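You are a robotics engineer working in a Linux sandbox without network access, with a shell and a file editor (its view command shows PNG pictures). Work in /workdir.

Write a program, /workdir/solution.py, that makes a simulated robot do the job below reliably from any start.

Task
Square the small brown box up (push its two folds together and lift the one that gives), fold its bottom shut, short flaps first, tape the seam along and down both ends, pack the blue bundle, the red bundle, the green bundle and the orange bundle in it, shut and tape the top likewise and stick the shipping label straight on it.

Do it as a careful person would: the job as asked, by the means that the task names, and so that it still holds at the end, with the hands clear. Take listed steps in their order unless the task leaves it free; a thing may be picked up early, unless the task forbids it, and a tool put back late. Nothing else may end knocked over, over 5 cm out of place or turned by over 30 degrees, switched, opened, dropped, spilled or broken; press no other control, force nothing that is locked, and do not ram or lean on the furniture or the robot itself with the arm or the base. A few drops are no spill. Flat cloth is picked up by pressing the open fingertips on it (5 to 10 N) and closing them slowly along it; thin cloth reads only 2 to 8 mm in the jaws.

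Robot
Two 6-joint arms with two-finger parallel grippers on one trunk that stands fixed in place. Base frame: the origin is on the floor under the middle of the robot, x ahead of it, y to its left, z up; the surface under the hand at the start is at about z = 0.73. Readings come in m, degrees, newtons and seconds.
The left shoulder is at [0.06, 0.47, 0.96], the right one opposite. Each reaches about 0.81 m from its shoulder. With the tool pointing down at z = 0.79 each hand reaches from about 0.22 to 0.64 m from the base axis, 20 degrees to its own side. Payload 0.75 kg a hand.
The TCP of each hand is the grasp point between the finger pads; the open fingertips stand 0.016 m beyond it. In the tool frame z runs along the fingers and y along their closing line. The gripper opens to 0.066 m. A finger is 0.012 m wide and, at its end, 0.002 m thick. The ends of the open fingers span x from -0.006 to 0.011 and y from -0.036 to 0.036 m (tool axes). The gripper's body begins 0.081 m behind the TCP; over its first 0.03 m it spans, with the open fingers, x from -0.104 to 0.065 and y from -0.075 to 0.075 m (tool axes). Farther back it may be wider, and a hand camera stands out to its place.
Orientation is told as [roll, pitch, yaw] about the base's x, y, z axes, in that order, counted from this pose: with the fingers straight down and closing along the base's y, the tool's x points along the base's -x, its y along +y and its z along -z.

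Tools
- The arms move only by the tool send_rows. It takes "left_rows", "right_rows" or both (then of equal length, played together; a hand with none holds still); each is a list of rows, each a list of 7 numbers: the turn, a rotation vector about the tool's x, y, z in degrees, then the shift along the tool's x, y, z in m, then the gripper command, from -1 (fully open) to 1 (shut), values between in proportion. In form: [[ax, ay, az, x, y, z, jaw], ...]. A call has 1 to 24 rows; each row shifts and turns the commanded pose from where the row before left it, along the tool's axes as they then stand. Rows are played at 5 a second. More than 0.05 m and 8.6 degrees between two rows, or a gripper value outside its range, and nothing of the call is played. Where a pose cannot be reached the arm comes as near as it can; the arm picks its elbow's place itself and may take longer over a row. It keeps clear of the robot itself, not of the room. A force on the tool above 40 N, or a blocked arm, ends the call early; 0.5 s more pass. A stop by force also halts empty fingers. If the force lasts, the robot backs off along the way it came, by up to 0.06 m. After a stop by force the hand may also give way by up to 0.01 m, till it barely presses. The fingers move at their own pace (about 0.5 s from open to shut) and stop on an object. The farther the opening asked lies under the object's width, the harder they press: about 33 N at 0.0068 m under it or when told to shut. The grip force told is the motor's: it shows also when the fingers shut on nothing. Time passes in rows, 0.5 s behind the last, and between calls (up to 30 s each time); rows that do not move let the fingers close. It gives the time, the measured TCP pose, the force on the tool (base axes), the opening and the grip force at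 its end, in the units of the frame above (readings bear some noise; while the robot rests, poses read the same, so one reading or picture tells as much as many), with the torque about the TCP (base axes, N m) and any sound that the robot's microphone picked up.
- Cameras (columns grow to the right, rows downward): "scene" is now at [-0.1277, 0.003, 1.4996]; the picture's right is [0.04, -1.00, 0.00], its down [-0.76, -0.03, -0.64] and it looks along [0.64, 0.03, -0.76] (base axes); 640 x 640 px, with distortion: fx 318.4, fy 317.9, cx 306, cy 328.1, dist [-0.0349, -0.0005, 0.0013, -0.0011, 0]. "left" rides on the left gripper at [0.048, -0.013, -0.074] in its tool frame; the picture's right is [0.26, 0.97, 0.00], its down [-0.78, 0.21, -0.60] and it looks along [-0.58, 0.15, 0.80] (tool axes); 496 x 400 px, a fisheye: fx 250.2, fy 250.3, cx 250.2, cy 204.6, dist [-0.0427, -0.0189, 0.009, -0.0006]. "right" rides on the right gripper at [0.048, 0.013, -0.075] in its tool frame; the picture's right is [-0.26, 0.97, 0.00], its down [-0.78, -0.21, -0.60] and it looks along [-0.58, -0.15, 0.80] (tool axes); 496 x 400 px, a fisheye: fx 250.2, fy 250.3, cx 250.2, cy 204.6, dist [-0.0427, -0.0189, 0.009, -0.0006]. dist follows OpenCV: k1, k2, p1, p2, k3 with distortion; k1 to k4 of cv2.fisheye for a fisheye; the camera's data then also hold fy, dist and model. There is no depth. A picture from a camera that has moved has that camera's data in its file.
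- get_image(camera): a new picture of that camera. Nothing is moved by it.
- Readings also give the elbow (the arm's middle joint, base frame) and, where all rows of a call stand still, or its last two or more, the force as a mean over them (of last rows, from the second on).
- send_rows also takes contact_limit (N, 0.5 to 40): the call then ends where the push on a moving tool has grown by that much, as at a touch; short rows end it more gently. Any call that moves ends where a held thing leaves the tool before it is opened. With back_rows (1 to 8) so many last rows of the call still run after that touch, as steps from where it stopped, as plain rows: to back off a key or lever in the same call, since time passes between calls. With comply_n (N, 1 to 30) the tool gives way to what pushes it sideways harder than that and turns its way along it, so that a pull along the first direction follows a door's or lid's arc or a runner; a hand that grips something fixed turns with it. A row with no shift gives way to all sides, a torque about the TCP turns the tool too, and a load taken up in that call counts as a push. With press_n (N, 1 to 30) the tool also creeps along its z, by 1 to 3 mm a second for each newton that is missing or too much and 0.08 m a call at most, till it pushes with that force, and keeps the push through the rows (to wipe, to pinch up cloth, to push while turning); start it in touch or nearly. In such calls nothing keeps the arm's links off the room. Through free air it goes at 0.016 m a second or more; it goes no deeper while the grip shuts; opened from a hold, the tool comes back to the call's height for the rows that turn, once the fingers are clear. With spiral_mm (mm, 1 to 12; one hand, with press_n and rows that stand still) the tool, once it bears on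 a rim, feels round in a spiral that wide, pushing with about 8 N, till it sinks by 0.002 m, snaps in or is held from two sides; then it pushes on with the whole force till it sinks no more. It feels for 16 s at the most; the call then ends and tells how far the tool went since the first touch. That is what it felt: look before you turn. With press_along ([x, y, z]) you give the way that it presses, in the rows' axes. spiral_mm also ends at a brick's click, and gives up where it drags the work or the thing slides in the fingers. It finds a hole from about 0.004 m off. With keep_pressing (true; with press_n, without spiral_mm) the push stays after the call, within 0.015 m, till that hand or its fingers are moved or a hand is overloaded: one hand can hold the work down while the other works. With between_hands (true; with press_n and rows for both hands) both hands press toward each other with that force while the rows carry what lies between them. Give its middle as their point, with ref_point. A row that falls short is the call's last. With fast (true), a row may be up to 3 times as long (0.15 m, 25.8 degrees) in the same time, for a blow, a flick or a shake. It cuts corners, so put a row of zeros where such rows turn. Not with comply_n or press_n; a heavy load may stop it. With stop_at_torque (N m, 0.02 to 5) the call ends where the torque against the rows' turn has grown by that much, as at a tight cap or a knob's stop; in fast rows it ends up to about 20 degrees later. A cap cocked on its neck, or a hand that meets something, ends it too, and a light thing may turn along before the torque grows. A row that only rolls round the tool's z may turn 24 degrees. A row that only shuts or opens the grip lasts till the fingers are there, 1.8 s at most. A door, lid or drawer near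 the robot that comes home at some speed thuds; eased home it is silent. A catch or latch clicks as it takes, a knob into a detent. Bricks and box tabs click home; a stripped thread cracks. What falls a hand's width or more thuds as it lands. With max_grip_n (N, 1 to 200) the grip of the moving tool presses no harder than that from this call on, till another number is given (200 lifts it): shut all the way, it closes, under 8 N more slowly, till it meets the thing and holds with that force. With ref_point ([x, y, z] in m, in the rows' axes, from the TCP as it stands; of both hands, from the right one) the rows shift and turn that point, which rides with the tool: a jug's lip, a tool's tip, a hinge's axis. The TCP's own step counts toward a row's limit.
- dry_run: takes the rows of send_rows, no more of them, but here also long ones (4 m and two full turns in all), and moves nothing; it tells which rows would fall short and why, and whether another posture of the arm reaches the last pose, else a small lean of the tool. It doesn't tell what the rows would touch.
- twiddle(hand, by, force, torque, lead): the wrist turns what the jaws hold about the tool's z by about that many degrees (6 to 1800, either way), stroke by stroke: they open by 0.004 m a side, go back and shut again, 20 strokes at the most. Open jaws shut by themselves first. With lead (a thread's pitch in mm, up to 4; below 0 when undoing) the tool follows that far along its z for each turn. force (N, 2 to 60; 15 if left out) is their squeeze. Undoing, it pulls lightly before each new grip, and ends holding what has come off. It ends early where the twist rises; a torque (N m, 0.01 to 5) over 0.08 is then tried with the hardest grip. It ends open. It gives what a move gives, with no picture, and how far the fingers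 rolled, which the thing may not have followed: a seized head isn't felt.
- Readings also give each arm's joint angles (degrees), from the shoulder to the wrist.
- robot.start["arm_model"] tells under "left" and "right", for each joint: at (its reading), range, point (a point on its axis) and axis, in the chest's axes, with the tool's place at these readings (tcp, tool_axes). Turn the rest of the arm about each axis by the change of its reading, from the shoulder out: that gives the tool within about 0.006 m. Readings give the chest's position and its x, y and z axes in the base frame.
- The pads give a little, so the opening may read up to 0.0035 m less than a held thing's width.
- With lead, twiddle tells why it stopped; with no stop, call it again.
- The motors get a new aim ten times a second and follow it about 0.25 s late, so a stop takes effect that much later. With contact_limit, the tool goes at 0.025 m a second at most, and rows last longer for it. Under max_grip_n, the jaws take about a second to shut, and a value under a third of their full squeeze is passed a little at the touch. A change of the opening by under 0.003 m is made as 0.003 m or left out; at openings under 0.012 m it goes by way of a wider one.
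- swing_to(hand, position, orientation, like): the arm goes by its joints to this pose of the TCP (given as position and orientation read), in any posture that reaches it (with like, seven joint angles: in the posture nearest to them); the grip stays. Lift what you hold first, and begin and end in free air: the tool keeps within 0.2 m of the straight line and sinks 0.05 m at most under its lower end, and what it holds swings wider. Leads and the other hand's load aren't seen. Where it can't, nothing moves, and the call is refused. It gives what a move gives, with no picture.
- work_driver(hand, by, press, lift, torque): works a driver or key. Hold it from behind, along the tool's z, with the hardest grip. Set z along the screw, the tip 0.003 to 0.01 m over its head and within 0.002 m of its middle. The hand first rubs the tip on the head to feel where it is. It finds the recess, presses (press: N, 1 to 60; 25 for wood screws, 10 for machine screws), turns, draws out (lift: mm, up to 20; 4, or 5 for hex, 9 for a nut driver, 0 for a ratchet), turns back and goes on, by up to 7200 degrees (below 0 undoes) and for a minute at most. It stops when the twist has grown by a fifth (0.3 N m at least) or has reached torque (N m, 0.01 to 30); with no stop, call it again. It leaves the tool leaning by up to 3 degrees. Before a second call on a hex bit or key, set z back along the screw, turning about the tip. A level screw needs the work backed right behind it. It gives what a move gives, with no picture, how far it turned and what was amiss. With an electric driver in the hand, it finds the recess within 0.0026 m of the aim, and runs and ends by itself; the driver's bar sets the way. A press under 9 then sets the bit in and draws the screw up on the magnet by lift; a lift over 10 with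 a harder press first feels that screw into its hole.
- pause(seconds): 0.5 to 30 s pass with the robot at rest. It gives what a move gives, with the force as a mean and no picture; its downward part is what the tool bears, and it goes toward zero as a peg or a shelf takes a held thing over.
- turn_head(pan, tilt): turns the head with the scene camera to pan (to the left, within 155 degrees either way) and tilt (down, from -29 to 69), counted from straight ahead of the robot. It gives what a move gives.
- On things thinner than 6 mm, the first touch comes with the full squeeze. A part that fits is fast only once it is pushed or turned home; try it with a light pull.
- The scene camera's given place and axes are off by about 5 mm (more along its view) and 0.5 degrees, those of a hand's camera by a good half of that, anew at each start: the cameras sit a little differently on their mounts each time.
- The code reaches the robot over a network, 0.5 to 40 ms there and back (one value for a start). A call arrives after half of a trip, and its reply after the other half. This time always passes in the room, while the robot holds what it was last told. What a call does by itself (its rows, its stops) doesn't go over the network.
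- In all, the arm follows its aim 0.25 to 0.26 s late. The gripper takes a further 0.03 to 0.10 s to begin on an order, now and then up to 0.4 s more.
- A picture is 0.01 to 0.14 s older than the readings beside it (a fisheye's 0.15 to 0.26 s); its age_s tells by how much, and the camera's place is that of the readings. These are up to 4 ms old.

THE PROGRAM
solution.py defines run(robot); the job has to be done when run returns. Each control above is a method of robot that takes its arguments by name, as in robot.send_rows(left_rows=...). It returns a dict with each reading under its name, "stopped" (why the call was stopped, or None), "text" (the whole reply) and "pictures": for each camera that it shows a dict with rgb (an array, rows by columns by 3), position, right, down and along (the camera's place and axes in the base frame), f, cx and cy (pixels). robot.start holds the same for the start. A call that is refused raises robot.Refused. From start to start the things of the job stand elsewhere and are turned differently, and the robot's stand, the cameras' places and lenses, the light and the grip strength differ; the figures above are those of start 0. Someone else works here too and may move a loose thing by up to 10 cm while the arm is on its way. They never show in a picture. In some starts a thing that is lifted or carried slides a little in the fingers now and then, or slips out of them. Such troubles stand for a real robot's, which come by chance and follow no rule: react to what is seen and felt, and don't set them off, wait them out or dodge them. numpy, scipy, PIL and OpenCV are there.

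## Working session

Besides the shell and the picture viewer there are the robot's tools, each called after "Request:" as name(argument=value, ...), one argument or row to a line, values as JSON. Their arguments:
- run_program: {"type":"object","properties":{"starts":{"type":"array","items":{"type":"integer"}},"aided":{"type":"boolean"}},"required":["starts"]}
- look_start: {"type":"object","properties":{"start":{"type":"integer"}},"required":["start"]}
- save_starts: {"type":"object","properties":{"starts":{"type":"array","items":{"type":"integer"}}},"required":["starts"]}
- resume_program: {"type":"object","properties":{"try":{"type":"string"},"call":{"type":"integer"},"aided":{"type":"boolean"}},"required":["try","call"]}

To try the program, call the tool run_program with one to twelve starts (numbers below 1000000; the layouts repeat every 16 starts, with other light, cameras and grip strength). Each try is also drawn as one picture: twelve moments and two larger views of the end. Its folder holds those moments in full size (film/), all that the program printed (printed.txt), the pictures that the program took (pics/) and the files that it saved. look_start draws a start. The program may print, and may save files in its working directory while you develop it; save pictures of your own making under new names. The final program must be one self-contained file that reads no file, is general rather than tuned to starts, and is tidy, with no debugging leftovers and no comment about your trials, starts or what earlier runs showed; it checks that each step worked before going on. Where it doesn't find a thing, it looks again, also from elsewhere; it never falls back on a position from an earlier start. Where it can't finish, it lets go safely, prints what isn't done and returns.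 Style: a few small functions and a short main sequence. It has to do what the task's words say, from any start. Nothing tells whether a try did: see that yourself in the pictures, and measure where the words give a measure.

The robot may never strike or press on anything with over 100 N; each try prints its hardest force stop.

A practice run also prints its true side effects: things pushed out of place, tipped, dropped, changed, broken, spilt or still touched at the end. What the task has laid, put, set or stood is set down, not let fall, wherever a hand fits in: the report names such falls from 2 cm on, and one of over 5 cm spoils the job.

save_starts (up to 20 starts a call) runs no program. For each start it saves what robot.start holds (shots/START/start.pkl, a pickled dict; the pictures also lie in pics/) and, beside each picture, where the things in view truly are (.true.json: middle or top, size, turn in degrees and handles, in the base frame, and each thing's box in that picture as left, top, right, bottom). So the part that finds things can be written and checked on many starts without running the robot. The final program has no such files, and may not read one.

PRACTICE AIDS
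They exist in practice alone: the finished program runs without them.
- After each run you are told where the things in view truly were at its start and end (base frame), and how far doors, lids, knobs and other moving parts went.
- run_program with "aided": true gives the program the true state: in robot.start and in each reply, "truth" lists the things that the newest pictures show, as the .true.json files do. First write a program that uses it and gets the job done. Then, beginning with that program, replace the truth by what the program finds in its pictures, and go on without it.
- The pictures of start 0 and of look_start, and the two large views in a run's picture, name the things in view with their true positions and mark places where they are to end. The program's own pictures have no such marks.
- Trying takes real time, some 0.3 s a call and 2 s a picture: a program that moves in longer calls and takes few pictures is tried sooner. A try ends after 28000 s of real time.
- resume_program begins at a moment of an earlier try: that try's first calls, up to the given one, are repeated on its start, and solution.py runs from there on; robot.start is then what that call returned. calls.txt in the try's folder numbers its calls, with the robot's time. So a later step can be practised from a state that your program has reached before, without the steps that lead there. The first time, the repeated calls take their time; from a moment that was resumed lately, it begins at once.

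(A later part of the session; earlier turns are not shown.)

```bash
cd /workdir; cat dev/steps.py dev/dev2.py dev/devtools.py
```

```text
TABLE, CARD, FLAP = 0.73, 0.0035, 0.082
HALF = np.array([0.11, 0.0825, 0.061])
SHORT, LONG = 0, 1
LID = HALF[2] + CARD / 2
ROLLER, ROLLER_RADIUS = np.array([0.140, -0.050, 0]), 0.0115


def flap_point(kind, side, angle, out, along_hinge=0.0, lift=CARD / 2):
    """A point of an upper flap's outer face in the box's frame, this far out from its hinge."""
    a, n = np.radians(angle), side * np.eye(3)[kind]
    hinge = n * (HALF[kind] + CARD / 2) + Z * (0.061 if kind == LONG else 0.057) + along_hinge * np.eye(3)[1 - kind]
    return hinge + out * (Z * np.cos(a) - n * np.sin(a)) + lift * (n * np.cos(a) + Z * np.sin(a))


def tip(p, R):
    return pose(np.asarray(p, float) - 0.016 * R[:, 2], R)


def leaning(toward, deg):
    """The fingers' direction when the hand leans this far from upright toward a level direction."""
    return -unit(toward) * np.sin(np.radians(deg)) - Z * np.cos(np.radians(deg))


def jaw_for(opening):
    return float(np.clip(1 - opening / 0.033, -1, 1))


def easiest(h, ways, enough=10):
    """The first of these ways that leaves the arm's joints enough room, or else the roomiest."""
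    tried = []
    for way in ways:
        tried.append((branch(h, way)[0], way))
        if tried[-1][0] >= enough:
            break
    return max(tried, key=lambda t: t[0])[1]


def on_flap(box, kind, side, angle, lean, opening, out, flip=1, aside=0, along_hinge=0.0, yaw=0.0):
    """The tool with the pad of its outer finger on a flap."""
    n = side * box[:3, kind]
    R = rot(Z, yaw) @ rot(n, aside) @ aim(leaning(n, lean), y=n * flip)
    return pose(at(box, flap_point(kind, side, angle, out, along_hinge)) - R @ [0.003, flip * opening / 2, 0.016], R)


def flap_way(h, box, kind, side, steps, along_hinge=0.0):
    def way(flip, aside):
        poses = [on_flap(box, kind, side, *step, flip, aside, along_hinge) for step in steps]
        return [shifted(poses[0], 0.05 * Z)] + poses
    return easiest(h, (way(flip, aside) for aside in (0, 10, -10, 20, -20, 30, -30) for flip in (1, -1)))


def park(rig, *hands):
    for h in hands or HANDS:
        rig.travel(h, PARKED)


def rise(rig, height, *hands):
    rig.relax(*hands)
    rig.move(speed=0.08, **{h: shifted(rig.goal(h), height * Z) for h in hands})


def fold(rig, box, kind, sides, steps):
    """Folds flaps in, each with the hand that it is given to."""
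    ways = {h: flap_way(h, box, kind, side, steps) for h, side in sides.items()}
    rig.grip(**{h: jaw_for(steps[0][2]) for h in ways})
    for h, way in ways.items():
        rig.enter(h, way)
    for i, (angle, _, opening, _) in enumerate(steps, 1):
        for h, side in sides.items():
            rig.arm[h].jaw = jaw_for(opening)
            rig.arm[h].load = FLAP_FORCE[kind] * np.clip(angle / 15, 0, 1) * leaning(side * box[:3, kind], 90 - angle)
        rig.move(speed=0.05, **{h: way[i] for h, way in ways.items()})
        note(rig, str(angle) + str([np.round(rig.arm[h].trim, 1) for h in ways]))
        if angle < 80:
            rig.insist(*ways, gain=0.5)
    return ways


FLAP_FORCE = (4.5, 7.0)
LONG_FOLD = [(a, lean, 0.034, 0.06) for a, lean in ((-10, 15), (3, 20), (10, 23), (18, 26), (28, 28), (38, 32), (50, 36), (62, 40))] + [
    (70, 40, 0.025, 0.056), (80, 38, 0.016, 0.052), (88, 36, 0.012, 0.05), (97, 36, 0.012, 0.05)]


def gun_at(box, x, z, tilt):
    """The gun with its roller over the seam, x from the middle and z over the lid, leaning ahead by tilt."""
    R = rot(Y, tilt) @ np.column_stack([-Z, -X, Y])
    return box @ pose([x, 0, LID + z] - R @ ROLLER, R)


def resting(x, y, az, tilt, depth, lift=0.0):
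    """The box on the table, its upper end tilted toward the robot; depth is from its middle to its lower end."""
    t = np.radians(tilt)
    return pose([x, y, TABLE + lift + (HALF[1] + CARD) * abs(np.sin(t)) + depth * np.cos(t)], rot(Z, az) @ rot(X, -tilt))


def carry(rig, way, grips, squeeze=0.0, speed=0.12):
    """Takes the box through the poses of the way, with the hands on it where the grips tell."""
    for A, B in zip(way, way[1:]):
        for h in HANDS:
            rig.arm[h].load = squeeze * SIDE[h] * B[:3, 0]
        if rig.move(speed=speed, **{h: [blend(A, B, s) @ grips[h] for s in np.linspace(0, 1, 7)[1:]] for h in HANDS}):
            raise Failed("the box met something")
        note(rig)


def heading(T):
    return np.degrees(np.arctan2(T[1, 0], T[0, 0]))


def hook(h, spot, lean, flip, aside):
    """The outer finger's pad on an end wall, the inner finger beyond that wall's edge."""
    n = -SIDE[h] * X
    R = rot(X, aside) @ aim(leaning(n, lean), y=n * flip)
    return pose(n * (HALF[0] + CARD) + [0, *spot] - R @ [0.003, flip * 0.033, 0.016], R)


def squeeze_along(rig, way, choices, jaw, force):
    """Holds the box between the hands by its end walls and takes it through the poses of the way."""
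    def course(h, G):
        beside = shifted(G, -0.02 * SIDE[h] * X)
        return [shifted(way[0] @ beside, 0.06 * Z), way[0] @ beside] + [B @ G for B in way] + [way[-1] @ beside, shifted(way[-1] @ beside, 0.08 * Z)]
    ways = {h: easiest(h, (course(h, G) for G in choices(h))) for h in HANDS}
    rig.grip(left=jaw, right=jaw)
    for h in HANDS:
        rig.enter(h, ways[h])
    rig.move(**{h: w[1] for h, w in ways.items()})
    rig.settle(*HANDS)
    rig.move(speed=0.03, **{h: w[2] for h, w in ways.items()})
    carry(rig, way[:1] + way, {h: inv(way[0]) @ w[2] for h, w in ways.items()}, force)
    rig.relax(*HANDS)
    rig.move(speed=0.04, **{h: w[-2] for h, w in ways.items()})
    rig.move(**{h: w[-1] for h, w in ways.items()})


def slide_shut_box(rig, box, goal):
    way = [box] + [shifted(blend(box, goal, s), 0.004 * Z) for s in (0, 0.5, 1)] + [goal]
    squeeze_along(rig, way, lambda h: (hook(h, (0, LID - 0.022), 32, flip, aside) for aside in (0, -12, 12, -24) for flip in (1, -1)), -1, 7)


def lay_down(rig, box, x):
    """Lays the box on its side, the taped end away from the robot."""
    way = [resting(box[0, 3] + (x - box[0, 3]) * s, box[1, 3], heading(box), -90 * s, 0.143, 0.015) for s in np.linspace(0, 1, 4)]
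    way = [box] + way + [shifted(way[-1], -0.015 * Z)]
    squeeze_along(rig, way, lambda h: (hook(h, (0.058, 0.02), 54, flip, -55) for flip in (-SIDE[h], SIDE[h])), -1, 10)
    return way[-1] @ pose(R=rot(X, 180))


def pinch(h, lean):
    """The fingers on either face of a short flap, the hand leaning away from the robot by this much."""
    return pose([-SIDE[h] * (HALF[0] + CARD / 2), 0, 0.123], rot(X, lean) @ aim(-Z, x=Y))


def stand_up(rig, box, depth, goal):
    """Takes the lying box by its short flaps and stands it on its far end, with a new grip half way."""
    x, y = (box[:2, 3] + goal[:2, 3]) / 2
    half = resting(max(x, 0.42), y, 90, 45, depth)
    first = [box, shifted(box, 0.01 * Z), resting(box[0, 3], y, 90, 68, depth, 0.01), shifted(half, 0.01 * Z), half]
    second = [half, shifted(half, 0.01 * Z), resting((x + goal[0, 3]) / 2, y, 90, 22, depth, 0.01), resting(*goal[:2, 3], 90, 0, depth, 0.012), shifted(goal, 0.012 * Z), goal]
    grips = {h: pinch(h, 45) for h in HANDS}
    rig.grip(left=-1, right=-1)
    for h in HANDS:
        rig.enter(h, [box @ grips[h] @ pose([0, 0, -0.08])] + [B @ grips[h] for B in first])
    rig.move(speed=0.06, **{h: box @ grips[h] for h in HANDS})
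    rig.grip(left=1, right=1)
    carry(rig, first, grips)
    for h in HANDS:
        grips[h] = pinch(h, -10)
        rig.grip(**{h: 0.3})
        rig.move(**{h: half @ grips[h]})
        rig.grip(**{h: 1})
    carry(rig, second, grips)
    rig.grip(left=0, right=0)
    rise(rig, 0.045, *HANDS)


BUNDLE = np.array([0.147, 0.037, 0.1])
FLOOR = -0.057 + CARD / 2
SLOTS = ((-0.075, 14), (-0.052, 11), (0.075, -14), (0.008, 0))


def in_box(box, x, z, lean=0.0, yaw=0.0):
    """A bundle across the box, the middle of its foot at x, its lowest edge z over the floor, its top leaning to the left."""
    R = rot(Y, lean) @ rot(Z, 90 + yaw)
    return box @ pose([x, 0, FLOOR + z + BUNDLE[1] / 2 * abs(np.sin(np.radians(lean)))] + R @ [0, 0, BUNDLE[2] / 2], R)


def stow(rig, box, grip, x, lean):
    """Lets the held bundle in between the flaps slantwise, turns it across and stands it in its place."""
    entry = 0.01
    def way(yaw):
        poses = [(entry, 0.21, 0, yaw), (entry, 0.15, 0, yaw), (entry, 0.145, 0, 0), (entry, 0.11, 0, 0)]
        poses += [(x, 0.02, lean, 0)] if x > 0 else [(0, 0.03, 0, 0), (x, 0.008, lean, 0)]
        return [in_box(box, *p) @ grip for p in poses + [(x, -0.003, lean, 0)]]
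    way = easiest("left", map(way, (-50, 50)))
    rig.enter("left", way)
    rig.settle("left")
    for T in way[1:]:
        rig.move(speed=0.06, left=T)
        note(rig, "stow")
    rig.grip(left=jaw_for(0.047))
    note(rig, "open")
    rig.move(speed=0.06, left=[way[-1] @ pose([0, 0, -0.03]), shifted(way[-1] @ pose([0, 0, -0.03]), 0.09 * Z)])


GUN_GRIP = pose([-0.046, -0.017, -0.004], rot(Y, -42) @ rot(Z, 180) @ DOWN)
STROKE = [(-0.128, -0.054, -10, 9, 0, 0.008), (-0.128, -0.01, -10, 9, 0, 0.04), (-0.128, -0.008, -10, 0, 0, 0.004), (-0.128, 0.017, -10, 0, 0, 0.04),
          (-0.104, 0.017, -10, 0, 0, 0.04), (-0.104, 0.0115, -10, 1, -9, 0.01), (0.0, 0.0115, -10, 1, -9, 0.04),
          (0.05, 0.0115, 15, 1, -9, 0.04), (0.105, 0.0115, 50, 1, -9, 0.04), (0.132, 0.0115, 66, 1, -9, 0.04), (0.128, -0.01, 66, -9, -1, 0.02),
          (0.128, -0.055, 66, -9, -1, 0.04), (0.128, -0.055, 58, -9, -1, 0.04), (0.132, -0.055, 50, -9, -1, 0.04), (0.138, -0.055, 42, -5, 0, 0.04),
          (0.15, -0.055, 40, 0, 0, 0.04), (0.17, -0.045, 40, 0, 0, 0.04), (0.18, 0.03, 30, 0, 0, 0.04)]


def tape(rig, box, held):
    """Runs the gun up one end, along the seam and down the other end, while the left hand keeps the flaps shut."""
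    def roll(points):
        for x, z, tilt, ahead, up, speed in points:
            rig.arm["right"].load = box[:3, :3] @ [ahead, 0, up]
            rig.move(speed=speed, spin=20, right=gun_at(box, x, z, tilt) @ inv(held))
            roller(rig, box, str((x, z, tilt)))

    def beside(flip, aside):
        R = rot(box[:3, 1], aside) @ aim(leaning(-box[:3, 1], 27), y=flip * box[:3, 1])
        return [tip(at(box, [x, -0.07, LID + z]), R) for x, z in ((0.085, 0.04), (0.05, 0.02), (0.05, 0))]
    lead_in = [gun_at(box, *p) @ inv(held) for p in ((-0.16, 0.02, -10), (-0.15, -0.055, -10))]
    rig.enter("right", lead_in + [gun_at(box, *p[:3]) @ inv(held) for p in STROKE[3::3]])
    astride = [tip(at(box, [0.085, 0, LID + z]), aim(leaning(box[:3, 0], 25), x=box[:3, 0])) for z in (0.08, -0.002)]
    rig.grip(left=-1)
    rig.enter("left", astride)
    rig.settle("left")
    rig.arm["left"].load = -12 * Z
    rig.move(speed=0.05, left=astride[1])
    rig.move(speed=0.06, right=lead_in[1])
    rig.settle("right")
    roll(STROKE[:7])
    rise(rig, 0.05, "left")
    way = easiest("left", (beside(flip, aside) for aside in (10, 15, 20) for flip in (-1, 1)))
    rig.arm["left"].jaw = 0.8
    rig.move(speed=0.06, left=way)
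    rig.arm["left"].load = -14 * Z
    rig.move(left=way[-1])
    roll(STROKE[7:])
    rise(rig, 0.06, "left")

def locate(r,expect=None,cam='scene'):
    "true box as an upright frame with X to the left"
    if expect is not None and type(r.robot).__name__=='Fake': return expect
    B,th=box_truth(truth(r,cam)); x=B[:3,0]*np.sign(B[1,0]) ; x[2]=0
    return pose(B[:3,3],aim(Z,x=x))
def note(r,tag=''):
    try: boxshow(r,tag)
    except Exception as e: print(tag,'no box',e)
def roller(r,box,tag=''):
    t=truth(r)
    if 'red tape gun' in t:
        G=inv(box)@r.pose('right')@gun_held(r,t); print('      roller',np.round((at(G,ROLLER)-[0,0,LID])*1000),'tilt',round(np.degrees(np.arctan2(-G[0,0],-G[2,0]))),end='') if 0 else None
        tag+=f" roller {np.round((at(G,ROLLER)-[0,0,LID])*1000)} tilt {np.degrees(np.arctan2(-G[0,0],-G[2,0])):.0f}"
    try: boxshow(r,tag,None)
    except Exception as e: print(tag,'no box')
def take_gun(r):
    r.grip(right=-1); r.swing('right',P([0.40,-0.50,0.95])); r.settle('right'); G=gun_lying(truth(r,'right'))
    T=G@pose([-.046,-.017,-.004],rot(Y,-42)@rot(Z,180)@DOWN)
    r.swing('right',shifted(T,[0,0,0.07]),np.array([0,20,140,160,40,0])); r.move(right=T,speed=0.06); r.settle('right')
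    r.grip(right=1); r.move(right=shifted(T,[0,0,0.07]),speed=0.05); r.call('pause',seconds=1); H=gun_held(r,truth(r,'right'))
    r.move(right=shifted(T,[0.03,0,0.28])); return G,H

_note=note
def note(r,tag=''): _note(r,tag.split('[')[0])
OFF15=dict(left=[-.32,-.19,-.27,-.15,2.15,-1.73],right=[-.08,-.05,-.3,-.97,1.95,4.13])
def cal15(r):
    for h in HANDS:
        a=r.arm[h]; a.offset=np.array(OFF15[h]); a.goal=a.true(a.q)
def bundles(t): return {k.split()[0]:v for k,v in t.items() if 'bundle' in k}
def note(r,tag=''):
    try:
        t=truth(r); B,th=box_truth(t); box=pose(B[:3,3],aim(Z,x=B[:3,0]*np.sign(B[1,0])))
        a=sorted((''.join(w[0] for w in k.split()[:2]).replace('bb','Bb').replace('bt','Bt'), round(v['now'])) for k, v in t.items() if 'flap' in k and (('top' in k)==(B[2,2]>0) or abs(B[2,2])<.7))
        print(f"[{r.n}] {tag.split('[')[0]} {np.round(B[:3,3],3)} az{heading(box):.0f}",f"Z={np.round(B[:3,2],2)}" if abs(B[2,2])<.999 else '',f'th{th}' if abs(th-88)>3 else '',' '.join(f'{k}{v}' for k,v in a),*[f"{h[0]}{np.round((r.pose(h)[:3,3]-r.goal(h)[:3,3])*1000).astype(int)}" for h in HANDS],
          *[f"{k[0]}{np.round(at(inv(box),v['centre'])*1000).astype(int)}y{wrap(v['yaw']-heading(box)-90,180):.0f}t{v['tilt']}" for k,v in bundles(t).items() if np.linalg.norm(v['centre'][:2]-B[:2,3])<0.13 and tag.startswith(('stow','open','done'))])
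    except Exception as e: print(tag,'no box',e)

import pickle, os, time, sys, builtins, glob
np.set_printoptions(precision=4, suppress=True, linewidth=200)
def print(*a):
    with open('out.txt', 'a') as f: builtins.print(*a, file=f)
_call, _play = Rig.call, Rig.play
def _dump(self):
    e = getattr(self, '_entry', None)
    if e is None: return
    e['arm'] = {h: dict(self.arm[h].__dict__) for h in HANDS}
    e['mem'] = pickle.dumps(getattr(self, 'mem', None))
    with open('log.pkl', 'ab') as f: pickle.dump(e, f)
    self._entry = None
def _logged(self, name, **args):
    _dump(self)
    reply = _call(self, name, **args)
    self.n = getattr(self, 'n', 0) + 1
    e = dict(n=self.n, name=name, args=args, read={k: v for k, v in self.read.items() if k not in ('pictures', 'arm_model')})
    if name == 'get_image': e['pic'] = reply['pictures'][args['camera']]; e['camera'] = args['camera']
    self._entry = e
    if reply['stopped']: print('   STOP', self.n, reply['stopped'][:95])
    if 'sound' in reply.get('text', '') or 'heard' in reply.get('text', ''): print('   SOUND', self.n, [l for l in reply['text'].split('\n') if 'sound' in l or 'heard' in l])
    for l in reply.get('text', '').split('\n'):
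        if 'out of reach' in l or 'leant' in l or 'slid' in l: print('   NOTE', self.n, l.replace('approached as far as the arm can','')[:150])
    if not ((reply['stopped'] or 'out of reach' in reply['text']) and name == 'send_rows'): _dump(self)
    return reply
def _played(self, *a, **k):
    out = _play(self, *a, **k); _dump(self); return out
Rig.call, Rig.play = _logged, _played
def show(r, tag='', hands=HANDS):
    for h in hands:
        T = r.pose(h); e = np.round((T[:3,3]-r.goal(h)[:3,3])*1000).astype(int)
        print(f"[{getattr(r,'n',0)}] {tag} {h[0]} p={np.round(T[:3,3],3)} err={e} {gap(T,r.goal(h))[1]:.1f}d F={np.round(r.force(h)).astype(int)} o={r.opening(h)} q={np.round(r.joints(h)).astype(int)}")
def truth(r, look='scene'):
    if look: r.picture(look)
    return {t['name'].replace('small brown box ', ''): t for t in r.read.get('truth', [])}
def brief(t):
    a = sorted((''.join(w[0] for w in k.split()[:2]).replace('bb','Bb').replace('bt','Bt').replace('bw','Bw'), round(v['now'])) for k, v in t.items() if 'now' in v)
    print('   truth', ' '.join(f'{k}{v}' for k, v in a), [(v['centre'], v['yaw'], v.get('tilt')) for k, v in t.items() if k == 'small brown box'])
def P(p, o=(0, 0, 0)): return pose(p, rpy(o))
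def tip(p, R): return pose(np.asarray(p, float) - 0.016 * R[:, 2], R)
def resume(robot, run, n):
    r = Rig(robot)
    f = open(glob.glob(f'/workdir/runs/{run}*/log.pkl')[0], 'rb')
    while True:
        e = pickle.load(f)
        with open('log.pkl', 'ab') as g: pickle.dump({k: v for k, v in e.items() if k != 'pic'}, g)
        if e['n'] == n: break
    for h in HANDS: r.arm[h].__dict__.update(e['arm'][h]); r.arm[h].told_jaw=r.arm[h].jaw; r.arm[h].lead=(r.arm[h].load,r.arm[h].trim)
    r.n, r.mem = n, pickle.loads(e['mem'])
    r.read = {**e['read'], **robot.start}
    return r
def begin(robot):
    r = Rig(robot)
    for h in HANDS: r.swing(h, P([0.33, -0.33 * SIDE[h], 1.05]))
    return r
def lean(h, a, b=0):
    s = SIDE[h]; return rot(Y, b) @ aim([0, s*np.sin(np.radians(a)), -np.cos(np.radians(a))], x=[0, -s, 0])
def camera_at(h, c, target, up=Z):
    s=SIDE[h]
    C=pose([0.048,0.013*s,-0.0745], Rot.from_matrix(np.array([[-0.26*s,0.97,0],[-0.78,-0.21*s,-0.6],[-0.58,-0.15*s,0.8]]).T).as_matrix())
    a=unit(np.array(target)-c); W=aim(a,y=up)
    return pose(c,W)@inv(C)
def best_camera(r,h,c,target):
    a=unit(np.array(target)-c); u0=unit(np.cross(a,[0.3,0.2,0.9])); best=None
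    for k in range(0,360,10):
        T=camera_at(h,np.array(c),target,rot(a,k)@u0)
        for q in postures(h,T):
            m=np.minimum(q-LIMITS[:,0],LIMITS[:,1]-q).min()
            cost=np.abs(q-r.joints(h)).sum()+(1000 if m<8 else 0)
            if best is None or cost<best[0]: best=(cost,T,q)
    return best
def peek(r,h,c,target):
    b=best_camera(r,h,c,target)
    if b is None or b[0]>1000: print('no view',c); return {}
    try: r.swing(h,b[1],b[2])
    except r.robot.Refused as e: print('refused',str(e)[:100]); return {}
    r.settle(h); r.call('pause',seconds=0.5); return truth(r,h)
ROLLER=np.array([0.140,-0.050,0])
def gun_lying(t):
    g=t['red tape gun']; return pose(g['centre'],rot(Z,g['yaw'])@rot(Y,g['tilt']))
def gun_held(r,t,sign=-1):
    if type(r.robot).__name__=='Fake': return np.array([[.7141,0,.7,.0292],[0,-1,0,-.016],[.7,0,-.7141,.0302],[0,0,0,1]])
    g=t['red tape gun']; T=r.pose('right'); y=sign*T[:3,1]; d=np.array(g['centre'])-g['handles'][0]
    x=unit(d-y*(d@y)); return inv(T)@pose(g['centre'],np.column_stack([x,y,np.cross(x,y)]))
def gun_at(p,t,tilt):
    "gun pose with the roller axis at p, travelling along t, leaning by tilt towards t"
    t=unit(t); k=np.cross(Z,t); R=rot(k,tilt)@np.column_stack([-Z,-t,k])
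    return pose(np.array(p)-R@ROLLER,R)
def gunshow(r,tag='',cam='scene'):
    t=truth(r,cam)
    if 'red tape gun' not in t: print(tag,'no gun'); return t
    G=r.pose('right')@gun_held(r,t); g=t['red tape gun']
    e=np.round((r.pose('right')[:3,3]-r.goal('right')[:3,3])*1000).astype(int)
    print(f"[{r.n}] {tag} roller={np.round(at(G,ROLLER),3)} nose={np.round(G[:3,0],2)} err={e} F={np.round(r.force('right')).astype(int)} o={r.opening('right')}", [ (k,v['centre'],v.get('size')) for k,v in t.items() if 'tape' in k and 'gun' not in k or 'strip' in k])
    return t
def box_truth(t):
    th=t['left wall']['now'] if 'left wall' in t else t['right wall']['now'] if 'right wall' in t else 180-t['back wall']['now']
    c,s=np.cos(np.radians(th)),np.sin(np.radians(th)); d=np.array([-c,s,0]); o=np.array([s,c,0])
    W={'front':np.array([0,-.08425,0]),'back':np.array([-.165*c,-.0825+.165*s+.00175,0]),'left':np.array([.11,-.0825,0])+.0825*d+.00175*o,'right':np.array([-.11,-.0825,0])+.0825*d-.00175*o}
    A=[];Q=[]
    for k,v in t.items():
        w=k.split()
        if k=='small brown box': A.append(W['front']); Q.append(v['centre'])
        elif w[0] in W and w[-1]=='wall': A.append(W[w[0]]); Q.append(v['centre'])
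        elif w[0] in W and w[-1]=='flap': A.append(W[w[0]]+Z*(1 if w[1]=='top' else -1)*(.061 if w[0] in ('front','back') else .057)); Q.append(v['pivot'])
    A,Q=np.array(A),np.array(Q); R=Rot.align_vectors(Q-Q.mean(0),A-A.mean(0))[0].as_matrix()
    return pose(Q.mean(0)+R@([-.0825*c,0,0]-A.mean(0)),R),th
def boxshow(r,tag='',cam='scene'):
    t=truth(r,cam); B,th=box_truth(t)
    a=sorted((''.join(w[0] for w in k.split()[:2]).replace('bb','Bb').replace('bt','Bt'), round(v['now'])) for k, v in t.items() if 'flap' in k)
    print(f"[{r.n}] {tag} box={np.round(B[:3,3],3)} az={np.degrees(np.arctan2(B[1,0],B[0,0])):.0f} Z={np.round(B[:3,2],2)} th={th}",' '.join(f'{k}{v}' for k,v in a),'|',*[f"{h[0]}{np.round((r.pose(h)[:3,3]-r.goal(h)[:3,3])*1000).astype(int)}" for h in HANDS])
    return B,th,t
def carry(r,B0,way,grips,**k):
    dense=[along([B0]+way,s) for s in np.linspace(0,len(way),8*len(way)+1)[1:]]
    return r.move(**{h:[T@G for T in dense] for h,G in grips.items()},**k)
def push(B,kind,side,end,ang,lean,flip,out=0.06,hinge=0.0,aside=0):
    n=side*B[:3,kind]; R=rot(n,aside)@aim(-n*np.sin(np.radians(lean))-Z*np.cos(np.radians(lean)),x=-n*flip)
    return tip(at(B,flap_point(kind,side,end,ang,out,hinge)),R)
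def best(h,ways,near=None):
    return max(ways,key=lambda w:min(branch(h,w)[0],10))
def park(r,*hands):
    for h in hands or HANDS: r.swing(h,P([0.33, -0.33 * SIDE[h], 1.07]),np.array([27,-11,104,0,87,27]))
def padpush(B,kind,side,end,ang,lean,flip,half,out=0.065,hinge=0.0,aside=0,deep=0.0):
    n=side*B[:3,kind]; R=rot(n,aside)@aim(-n*np.sin(np.radians(lean))-Z*np.cos(np.radians(lean)),y=n*flip)
    return pose(at(B,flap_point(kind,side,end,ang,out,hinge,CARD/2-deep))-R@[0.003,flip*half,0.016],R)
```

```bash
cd /workdir; cat dev/cam.py dev/vision.py dev/e35.py dev/e34.py dev/fake.py dev/see.sh dev/see.py dev/build.sh
```

```text
class View:
    """A picture with its camera."""

    def __init__(self, shot, place=None):
        self.rgb = shot["rgb"]
        self.tone, self.dark = cv2.GaussianBlur(self.rgb.astype(np.float32), (0, 0), 0.7), 75
        self.fisheye = shot["model"] == "fisheye"
        self.K = np.array([[shot["f"], 0, shot["cx"]], [0, shot["fy"], shot["cy"]], [0, 0, 1]])
        self.dist = np.array(shot["dist"], float)
        axes = Rot.from_matrix(np.column_stack([shot["right"], shot["down"], shot["along"]])).as_matrix()
        self.T = pose(shot["position"], axes) if place is None else place

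    def pixels(self, points, T=None):
        c = at(inv(self.T if T is None else T), points)
        k = self.dist
        if self.fisheye:
            r = np.hypot(c[..., 0], c[..., 1]) + 1e-12
            t = np.minimum(np.arctan2(r, c[..., 2]), 1.45)
            s = t * (1 + k[0] * t ** 2 + k[1] * t ** 4 + k[2] * t ** 6 + k[3] * t ** 8) / r
            x, y = c[..., 0] * s, c[..., 1] * s
        else:
            depth = np.maximum(c[..., 2], 0.5 * np.hypot(c[..., 0], c[..., 1]))
            u, v = c[..., 0] / depth, c[..., 1] / depth
            r = u * u + v * v
            s = 1 + k[0] * r + k[1] * r * r + k[4] * r ** 3
            x = u * s + 2 * k[2] * u * v + k[3] * (r + 2 * u * u)
            y = v * s + k[2] * (r + 2 * v * v) + 2 * k[3] * u * v
        return np.stack([x * self.K[0, 0] + self.K[0, 2], y * self.K[1, 1] + self.K[1, 2]], -1)

    def rays(self, pixels):
        undistort = cv2.fisheye.undistortPoints if self.fisheye else cv2.undistortPoints
        flat = undistort(np.asarray(pixels, float).reshape(-1, 1, 2), self.K, self.dist).reshape(-1, 2)
        d = np.column_stack([flat, np.ones(len(flat))]) @ self.T[:3, :3].T
        return d / np.linalg.norm(d, axis=1, keepdims=True)

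    def on_plane(self, pixels, point, normal=Z):
        d, o = self.rays(pixels), self.T[:3, 3]
        return o + d * (np.dot(np.asarray(point) - o, normal) / (d @ normal))[:, None]


def sample(image, pixels):
    """The image's values at these places; naught outside of it."""
    flat = pixels.reshape(-1, 2).astype(np.float32)
    grid = np.vstack([flat, np.zeros((-len(flat) % 256, 2), np.float32)]).reshape(-1, 256, 2)
    out = cv2.remap(image, grid[..., 0], grid[..., 1], cv2.INTER_LINEAR).reshape((-1,) + image.shape[2:])
    return out[:len(flat)].reshape(pixels.shape[:-1] + image.shape[2:])


def ramp(value, low, high):
    return np.clip((value - low) / (high - low), 0, 1)


def panels(opening=90.0, upper=(0, 0), lower=(0, 0)):
    """The box's walls and flaps as blocks (pose, half sizes) in its own frame; flaps are told as short, long."""
    d = rot(Z, 180 - opening) @ X
    blocks = []
    for kind, run, normal, centre in ((SHORT, d, np.cross(d, Z), HALF[0] * X), (LONG, X, Y, HALF[1] * d)):
        for side in (1, -1):
            n, half, height = side * normal, HALF[1 - kind], (0.057, 0.061)[kind]
            middle = side * centre + n * CARD / 2
            blocks.append((pose(middle, aim(Z, x=run)), (half, CARD / 2, height)))
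            for end, flaps in ((1, upper), (-1, lower)):
                a = np.radians(flaps[kind])
                out = end * Z * np.cos(a) - n * np.sin(a)
                blocks.append((pose(middle + end * height * Z + out * FLAP / 2, aim(out, x=run)), (half - 0.002, CARD / 2, FLAP / 2)))
    return blocks


def placed(T, blocks):
    return [(T @ B, half) for B, half in blocks]


def depths(blocks, eye, rays):
    """How far each ray goes till it meets a block."""
    nearest = np.full(len(rays), np.inf)
    for B, half in blocks:
        o, d = at(inv(B), eye), rays @ B[:3, :3] + 1e-12
        a, b = (-np.array(half) - o) / d, (np.array(half) - o) / d
        enter, leave = np.minimum(a, b).max(axis=1), np.maximum(a, b).min(axis=1)
        nearest = np.where((enter < leave) & (enter > 0), np.minimum(nearest, enter), nearest)
    return nearest


def outline(blocks, eye, others=(), step=0.008):
    """Points on the blocks' outline as seen from the eye: block, place in it, and the direction out of the outline."""
    index, local, run = [], [], []
    for i, (B, half) in enumerate(blocks):
        for axis in range(3):
            count = int(2 * half[axis] / step)
            for signs in corners((-1, 1), (-1, 1), 0)[:4 * bool(count)]:
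                index += [i] * count
                local += [np.roll([s, *signs[:2]], axis) * half for s in (np.arange(count) + 0.5) * 2 / count - 1]
                run += [B[:3, axis]] * count
    index, local = np.array(index), np.array(local)
    rays = spots(blocks, index, local) - eye
    far = np.linalg.norm(rays, axis=1)
    rays, side = rays / far[:, None], np.cross(run, rays)
    side /= np.linalg.norm(side, axis=1, keepdims=True) + 1e-9
    a, b = (depths(blocks, eye, rays + k * side) for k in (3e-4, -3e-4))
    side *= np.where(np.isinf(a), 1, -1)[:, None]
    keep = (np.isinf(a) != np.isinf(b)) & (np.abs(np.minimum(a, b) - far) < 0.01)
    keep &= np.isinf(depths(blocks, eye, rays + 0.015 * side)) & (depths(others, eye, rays + 0.01 * side) > far)
    return index[keep], local[keep], side[keep]


def spots(blocks, index, local):
    T = np.array([B for B, _ in blocks])[index]
    return np.einsum("nij,nj->ni", T[:, :3, :3], local) + T[:, :3, 3]


def edges(view, T, likeness, blocks, others, reach):
    """Where, within reach (pixels) of the blocks' outline, the picture steps from the thing's colour to another."""
    index, local, side = outline(blocks, T[:3, 3], others)
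    points = spots(blocks, index, local)
    px = view.pixels(points, T)
    normal = view.pixels(points + 0.001 * side, T) - px
    normal /= np.linalg.norm(normal, axis=1, keepdims=True) + 1e-9
    offsets = np.arange(-reach - 5, reach + 5.1, 0.5)
    line = px[:, None] + offsets[:, None] * normal[:, None]
    like, colour = sample(likeness, line), sample(view.tone, line)
    step = convolve1d(like, np.r_[-np.ones(8), 0, np.ones(8)] / 8, axis=1)
    change = np.linalg.norm(np.gradient(colour, axis=1), axis=2)
    score = np.maximum(step, 0) * change * np.exp(-(offsets / reach) ** 2)
    rows, k = np.arange(len(px)), score[:, 10:-10].argmax(axis=1) + 10
    around = k[:, None] + np.arange(-4, 5)
    weights = change[rows[:, None], around] ** 2 + 1e-9
    target = px + normal * ((offsets[around] * weights).sum(axis=1) / weights.sum(axis=1))[:, None]
    shown = (colour[rows, k + 7].max(axis=1) > view.dark) & (colour[rows, k - 7].max(axis=1) > view.dark)
    keep = shown & (step[rows, k] > 0.25)
    return index[keep], local[keep], normal[keep], target[keep]


def fit(model, guess, spread, views, likenesses, reaches, others=()):
    """Adjusts the model's numbers till its outline lies on the pictures' edges; model gives blocks and camera poses."""
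    p, spread = np.array(guess, float), np.array(spread, float)
    for reach in reaches:
        blocks, cameras = model(p)
        found = [edges(view, T, like, blocks, others, reach) for view, T, like in zip(views, cameras, likenesses)]

        def misses(p):
            blocks, cameras = model(p)
            return [((view.pixels(spots(blocks, index, local), T) - target) * normal).sum(axis=1)
                    for view, T, (index, local, normal, target) in zip(views, cameras, found)]
        for _ in range(3):
            r = np.concatenate(misses(p))
            J = np.column_stack([(np.concatenate(misses(p + 0.01 * d)) - r) / 0.01 for d in np.diag(spread)])
            w = 1 / (1 + (4 * r / reach) ** 2) / (0.5 * reach) ** 2
            p = p - spread * np.linalg.solve(J.T @ (w[:, None] * J) + np.eye(len(p)), J.T @ (w * r) + (p - guess) / spread)
    return p, misses(p)


def cardboard(view):
    r, g, b = np.moveaxis(view.tone + 1, 2, 0)
    hue = (g - b) / np.maximum(r - b, 1)
    return (ramp((r - b) / r, 0.25, 0.45) * ramp(hue, 0.2, 0.35) * ramp(hue, 0.85, 0.7) * ramp(r, 50, 80)).astype(np.float32)
def run(robot):
    r = resume(robot,'062',810); G,H,box=(r.mem[k] for k in ('G','H','box')); T=G@inv(H)
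    r.arm['right'].held=at(H,corners((-.155,.155),(-.065,.065),(-.03,.03)))
    r.move(right=gun_at(box,.05,.10,10)@inv(H)); show(r,'',['right'])
    r.enter('right',[shifted(T,[0,0,0.06]),T]); show(r,'',['right'])
    r.settle('right'); r.move(right=shifted(T,[0,0,-.004]),speed=0.03)
    r.grip(right=-1); r.move(right=T@pose([0,0,-0.07]),speed=0.06); print(truth(r,'right').get('red tape gun')); r.arm['right'].held=np.zeros((0,3))
    park(r,'right'); note(r)
    peek(r,'right',at(box,[-0.26,0,.14]),at(box,[-0.11,0,0.02])); park(r,'right')
    peek(r,'left',at(box,[0.23,0,.14]),at(box,[0.11,0,0.02])); park(r,'left')
    for c,o in (([.40,-.34,.93],(0,-20,0)),([.38,-.34,.85],(0,-45,0))):
        r.enter('right',[P(c,o)]); r.settle('right'); t=truth(r,'right')
    print([v for k,v in t.items() if 'label' in k])
def run(robot):
    r = resume(robot,'061',737); want=resting(.388,-.075,148,0,.0645)
    G,H=take_gun(r); print(H); box=locate(r,want); r.mem=dict(G=G,H=H,box=box); r.picture('right')
    tape(r,box,H); park(r,'left'); note(r,'taped')
    T=G@inv(H)
    r.move(right=[gun_at(box,.1,.08,10)@inv(H),gun_at(box,-.16,.08,-10)@inv(H)])
    r.swing('right',shifted(T,[0.03,0,0.28]),np.array([0,20,140,160,40,0])); r.move(right=shifted(T,[0,0,0.04]))
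    r.settle('right'); r.move(right=shifted(T,[0,0,-.004]),speed=0.03)
    r.grip(right=-1); r.move(right=T@pose([0,0,-0.07]),speed=0.06); print(truth(r,'right').get('red tape gun'))
    park(r,'right'); note(r)
    for c,o in (([.40,-.34,.93],(0,-20,0)),([.42,-.34,.86],(0,-45,0))):
        r.swing('right',P(c,o)); r.settle('right'); t=truth(r,'right')
    print([v for k,v in t.items() if 'label' in k])
# kinematic dry run of solution.py: python3 dev/fake.py [run n | start]
import sys, os, pickle, glob, runpy, copy, numpy as np
os.makedirs('/tmp/fake',exist_ok=True); os.chdir('/tmp/fake')
for f in ('out.txt','log.pkl'):
    if os.path.exists(f): os.remove(f)
G=runpy.run_path('/workdir/solution.py')
class Fake:
    class Refused(Exception): pass
    def __init__(s):
        if len(sys.argv)>2:
            f=open(glob.glob(f'/workdir/runs/{sys.argv[1]}*/log.pkl')[0],'rb'); s.pics={}; seen={'red tape gun':dict(name='red tape gun',centre=[.45,-.493,.759],yaw=5,tilt=0,handles=[[.36,-.5,.759]])}
            while True:
                e=pickle.load(f)
                if 'pic' in e: s.pics[e['camera']]=e['pic']
                for t in e['read'].get('truth',[]):
                    if 'box' not in t['name']: seen[t['name']]=t
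                if e['n']==int(sys.argv[2]): break
            s.start=dict(e['read']); s.start['truth']=[t for t in s.start['truth'] if 'box' in t['name']]+list(seen.values()); s.T={h:e['arm'][h]['told'] for h in G['HANDS']}
            s.pics={**pickle.load(open('/workdir/shots/1/start.pkl','rb'))['pictures'],**s.pics}
        else:
            import json
            s.start=pickle.load(open(f'/workdir/shots/{sys.argv[1]}/start.pkl','rb')); s.pics=s.start['pictures']
            d=json.load(open(glob.glob(f'/workdir/shots/{sys.argv[1]}/pics/*scene.true.json')[0])); s.start['truth']=d if isinstance(d,list) else d['things']
            s.T={h:G['pose'](s.start[h+'_position'],G['rpy'](s.start[h+'_orientation'])) for h in G['HANDS']}
        s.r=dict(s.start); s.t=0; s.calls=0
    def out(s):
        s.calls+=1
        for h,T in s.T.items():
            s.r[h+'_position']=T[:3,3].tolist(); s.r[h+'_orientation']=G['angles'](T[:3,:3]).tolist()
        return {**s.r,'stopped':None,'text':'','pictures':s.pics}
    def joints(s,h,near):
        P=G['postures'](h,s.T[h])
        if not P: print('UNREACHABLE',s.calls,h,s.T[h][:3,3]); return
        q=min(P,key=lambda q:np.abs(q-near).sum()); L=G['LIMITS']
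        if (q<L[:,0]).any() or (q>L[:,1]).any(): print('LIMIT',s.calls,h,np.round(q))
        s.r[h+'_joint angles']=np.insert(q,2,0).tolist(); return q
    def send_rows(s,**a):
        for h in s.T:
            for row in a.get(h+'_rows',[]):
                if np.linalg.norm(row[:3])>8.6 and not (abs(row[0])+abs(row[1])<1e-6) or np.linalg.norm(row[3:6])>0.05: print('LONG ROW',s.calls,h,np.round(row,3))
                s.T[h]=s.T[h]@G['pose'](row[3:6],G['Rot'].from_rotvec(np.radians(row[:3])).as_matrix())
                q0=np.delete(s.r[h+'_joint angles'],2); q=s.joints(h,q0)
                if q is not None and np.abs(q-q0).max()>25: print('JUMP',s.calls,h,np.round(q0),np.round(q))
                s.r[h+'_opening']=0.033*(1-row[6])
        s.t+=0.5+0.2*max(len(a.get(h+'_rows',[])) for h in s.T)
        return s.out()
    def swing_to(s,hand,position,orientation,like):
        s.T[hand]=G['pose'](position,G['rpy'](orientation)); s.joints(hand,np.delete(like,2)); s.t+=2; return s.out()
    def get_image(s,camera): return s.out()
    def dry_run(s,**a): return {'text':'','stopped':None}
    def pause(s,seconds): s.t+=seconds; return s.out()
    def turn_head(s,pan,tilt): return s.out()
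f=Fake(); G['run'](f); print('dry ok: calls',f.calls,'time',round(f.t))
#!/bin/bash
# see.sh [run] : print out.txt and montage of logged pictures
cd /workdir; D=${1:-$(dev/last.sh)}; cut -c1-200 $D/out.txt; python3 dev/see.py $(basename $D) "${@:2}"
exec(open('/workdir/dev/off.py').read())
import sys, argparse
a=argparse.ArgumentParser(); a.add_argument('run'); a.add_argument('-n',default=None); a.add_argument('-c',type=int,default=4); a.add_argument('-s',type=float,default=0.8); a.add_argument('-l',type=int,default=12); a.add_argument('-k',default=None); a.add_argument('-z',type=float,default=1.6)
a=a.parse_args()
L=[e for e in load(a.run) if 'pic' in e and (a.k is None or e['camera'] in a.k)]
if a.n: L=[e for e in L if e['n'] in eval(a.n)]
ims=[]
for e in L[-a.l:]:
    v=View(e['pic'])
    if e['camera']=='scene':
        c=v.pixels(np.array([.42,-.03,.86])); s=a.z
        im=cv2.warpAffine(v.rgb,np.array([[s,0,248-s*c[0]],[0,s,200-s*c[1]]]),(496,400),flags=cv2.INTER_CUBIC)
    else: im=np.ascontiguousarray(v.rgb[::-1,::-1])
    cv2.putText(im,f"{e['n']}{e['camera'][0]}",(3,16),0,0.6,(0,255,0),2); ims.append(im)
if ims: sheet(ims,a.c,scale=a.s)
#!/bin/bash
# usage: build.sh part1 part2 ... (names in dev/)
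cd /workdir/dev; cat $(for p in "$@"; do echo $p.py; done) > ../solution.py; python3 -m py_compile ../solution.py
```

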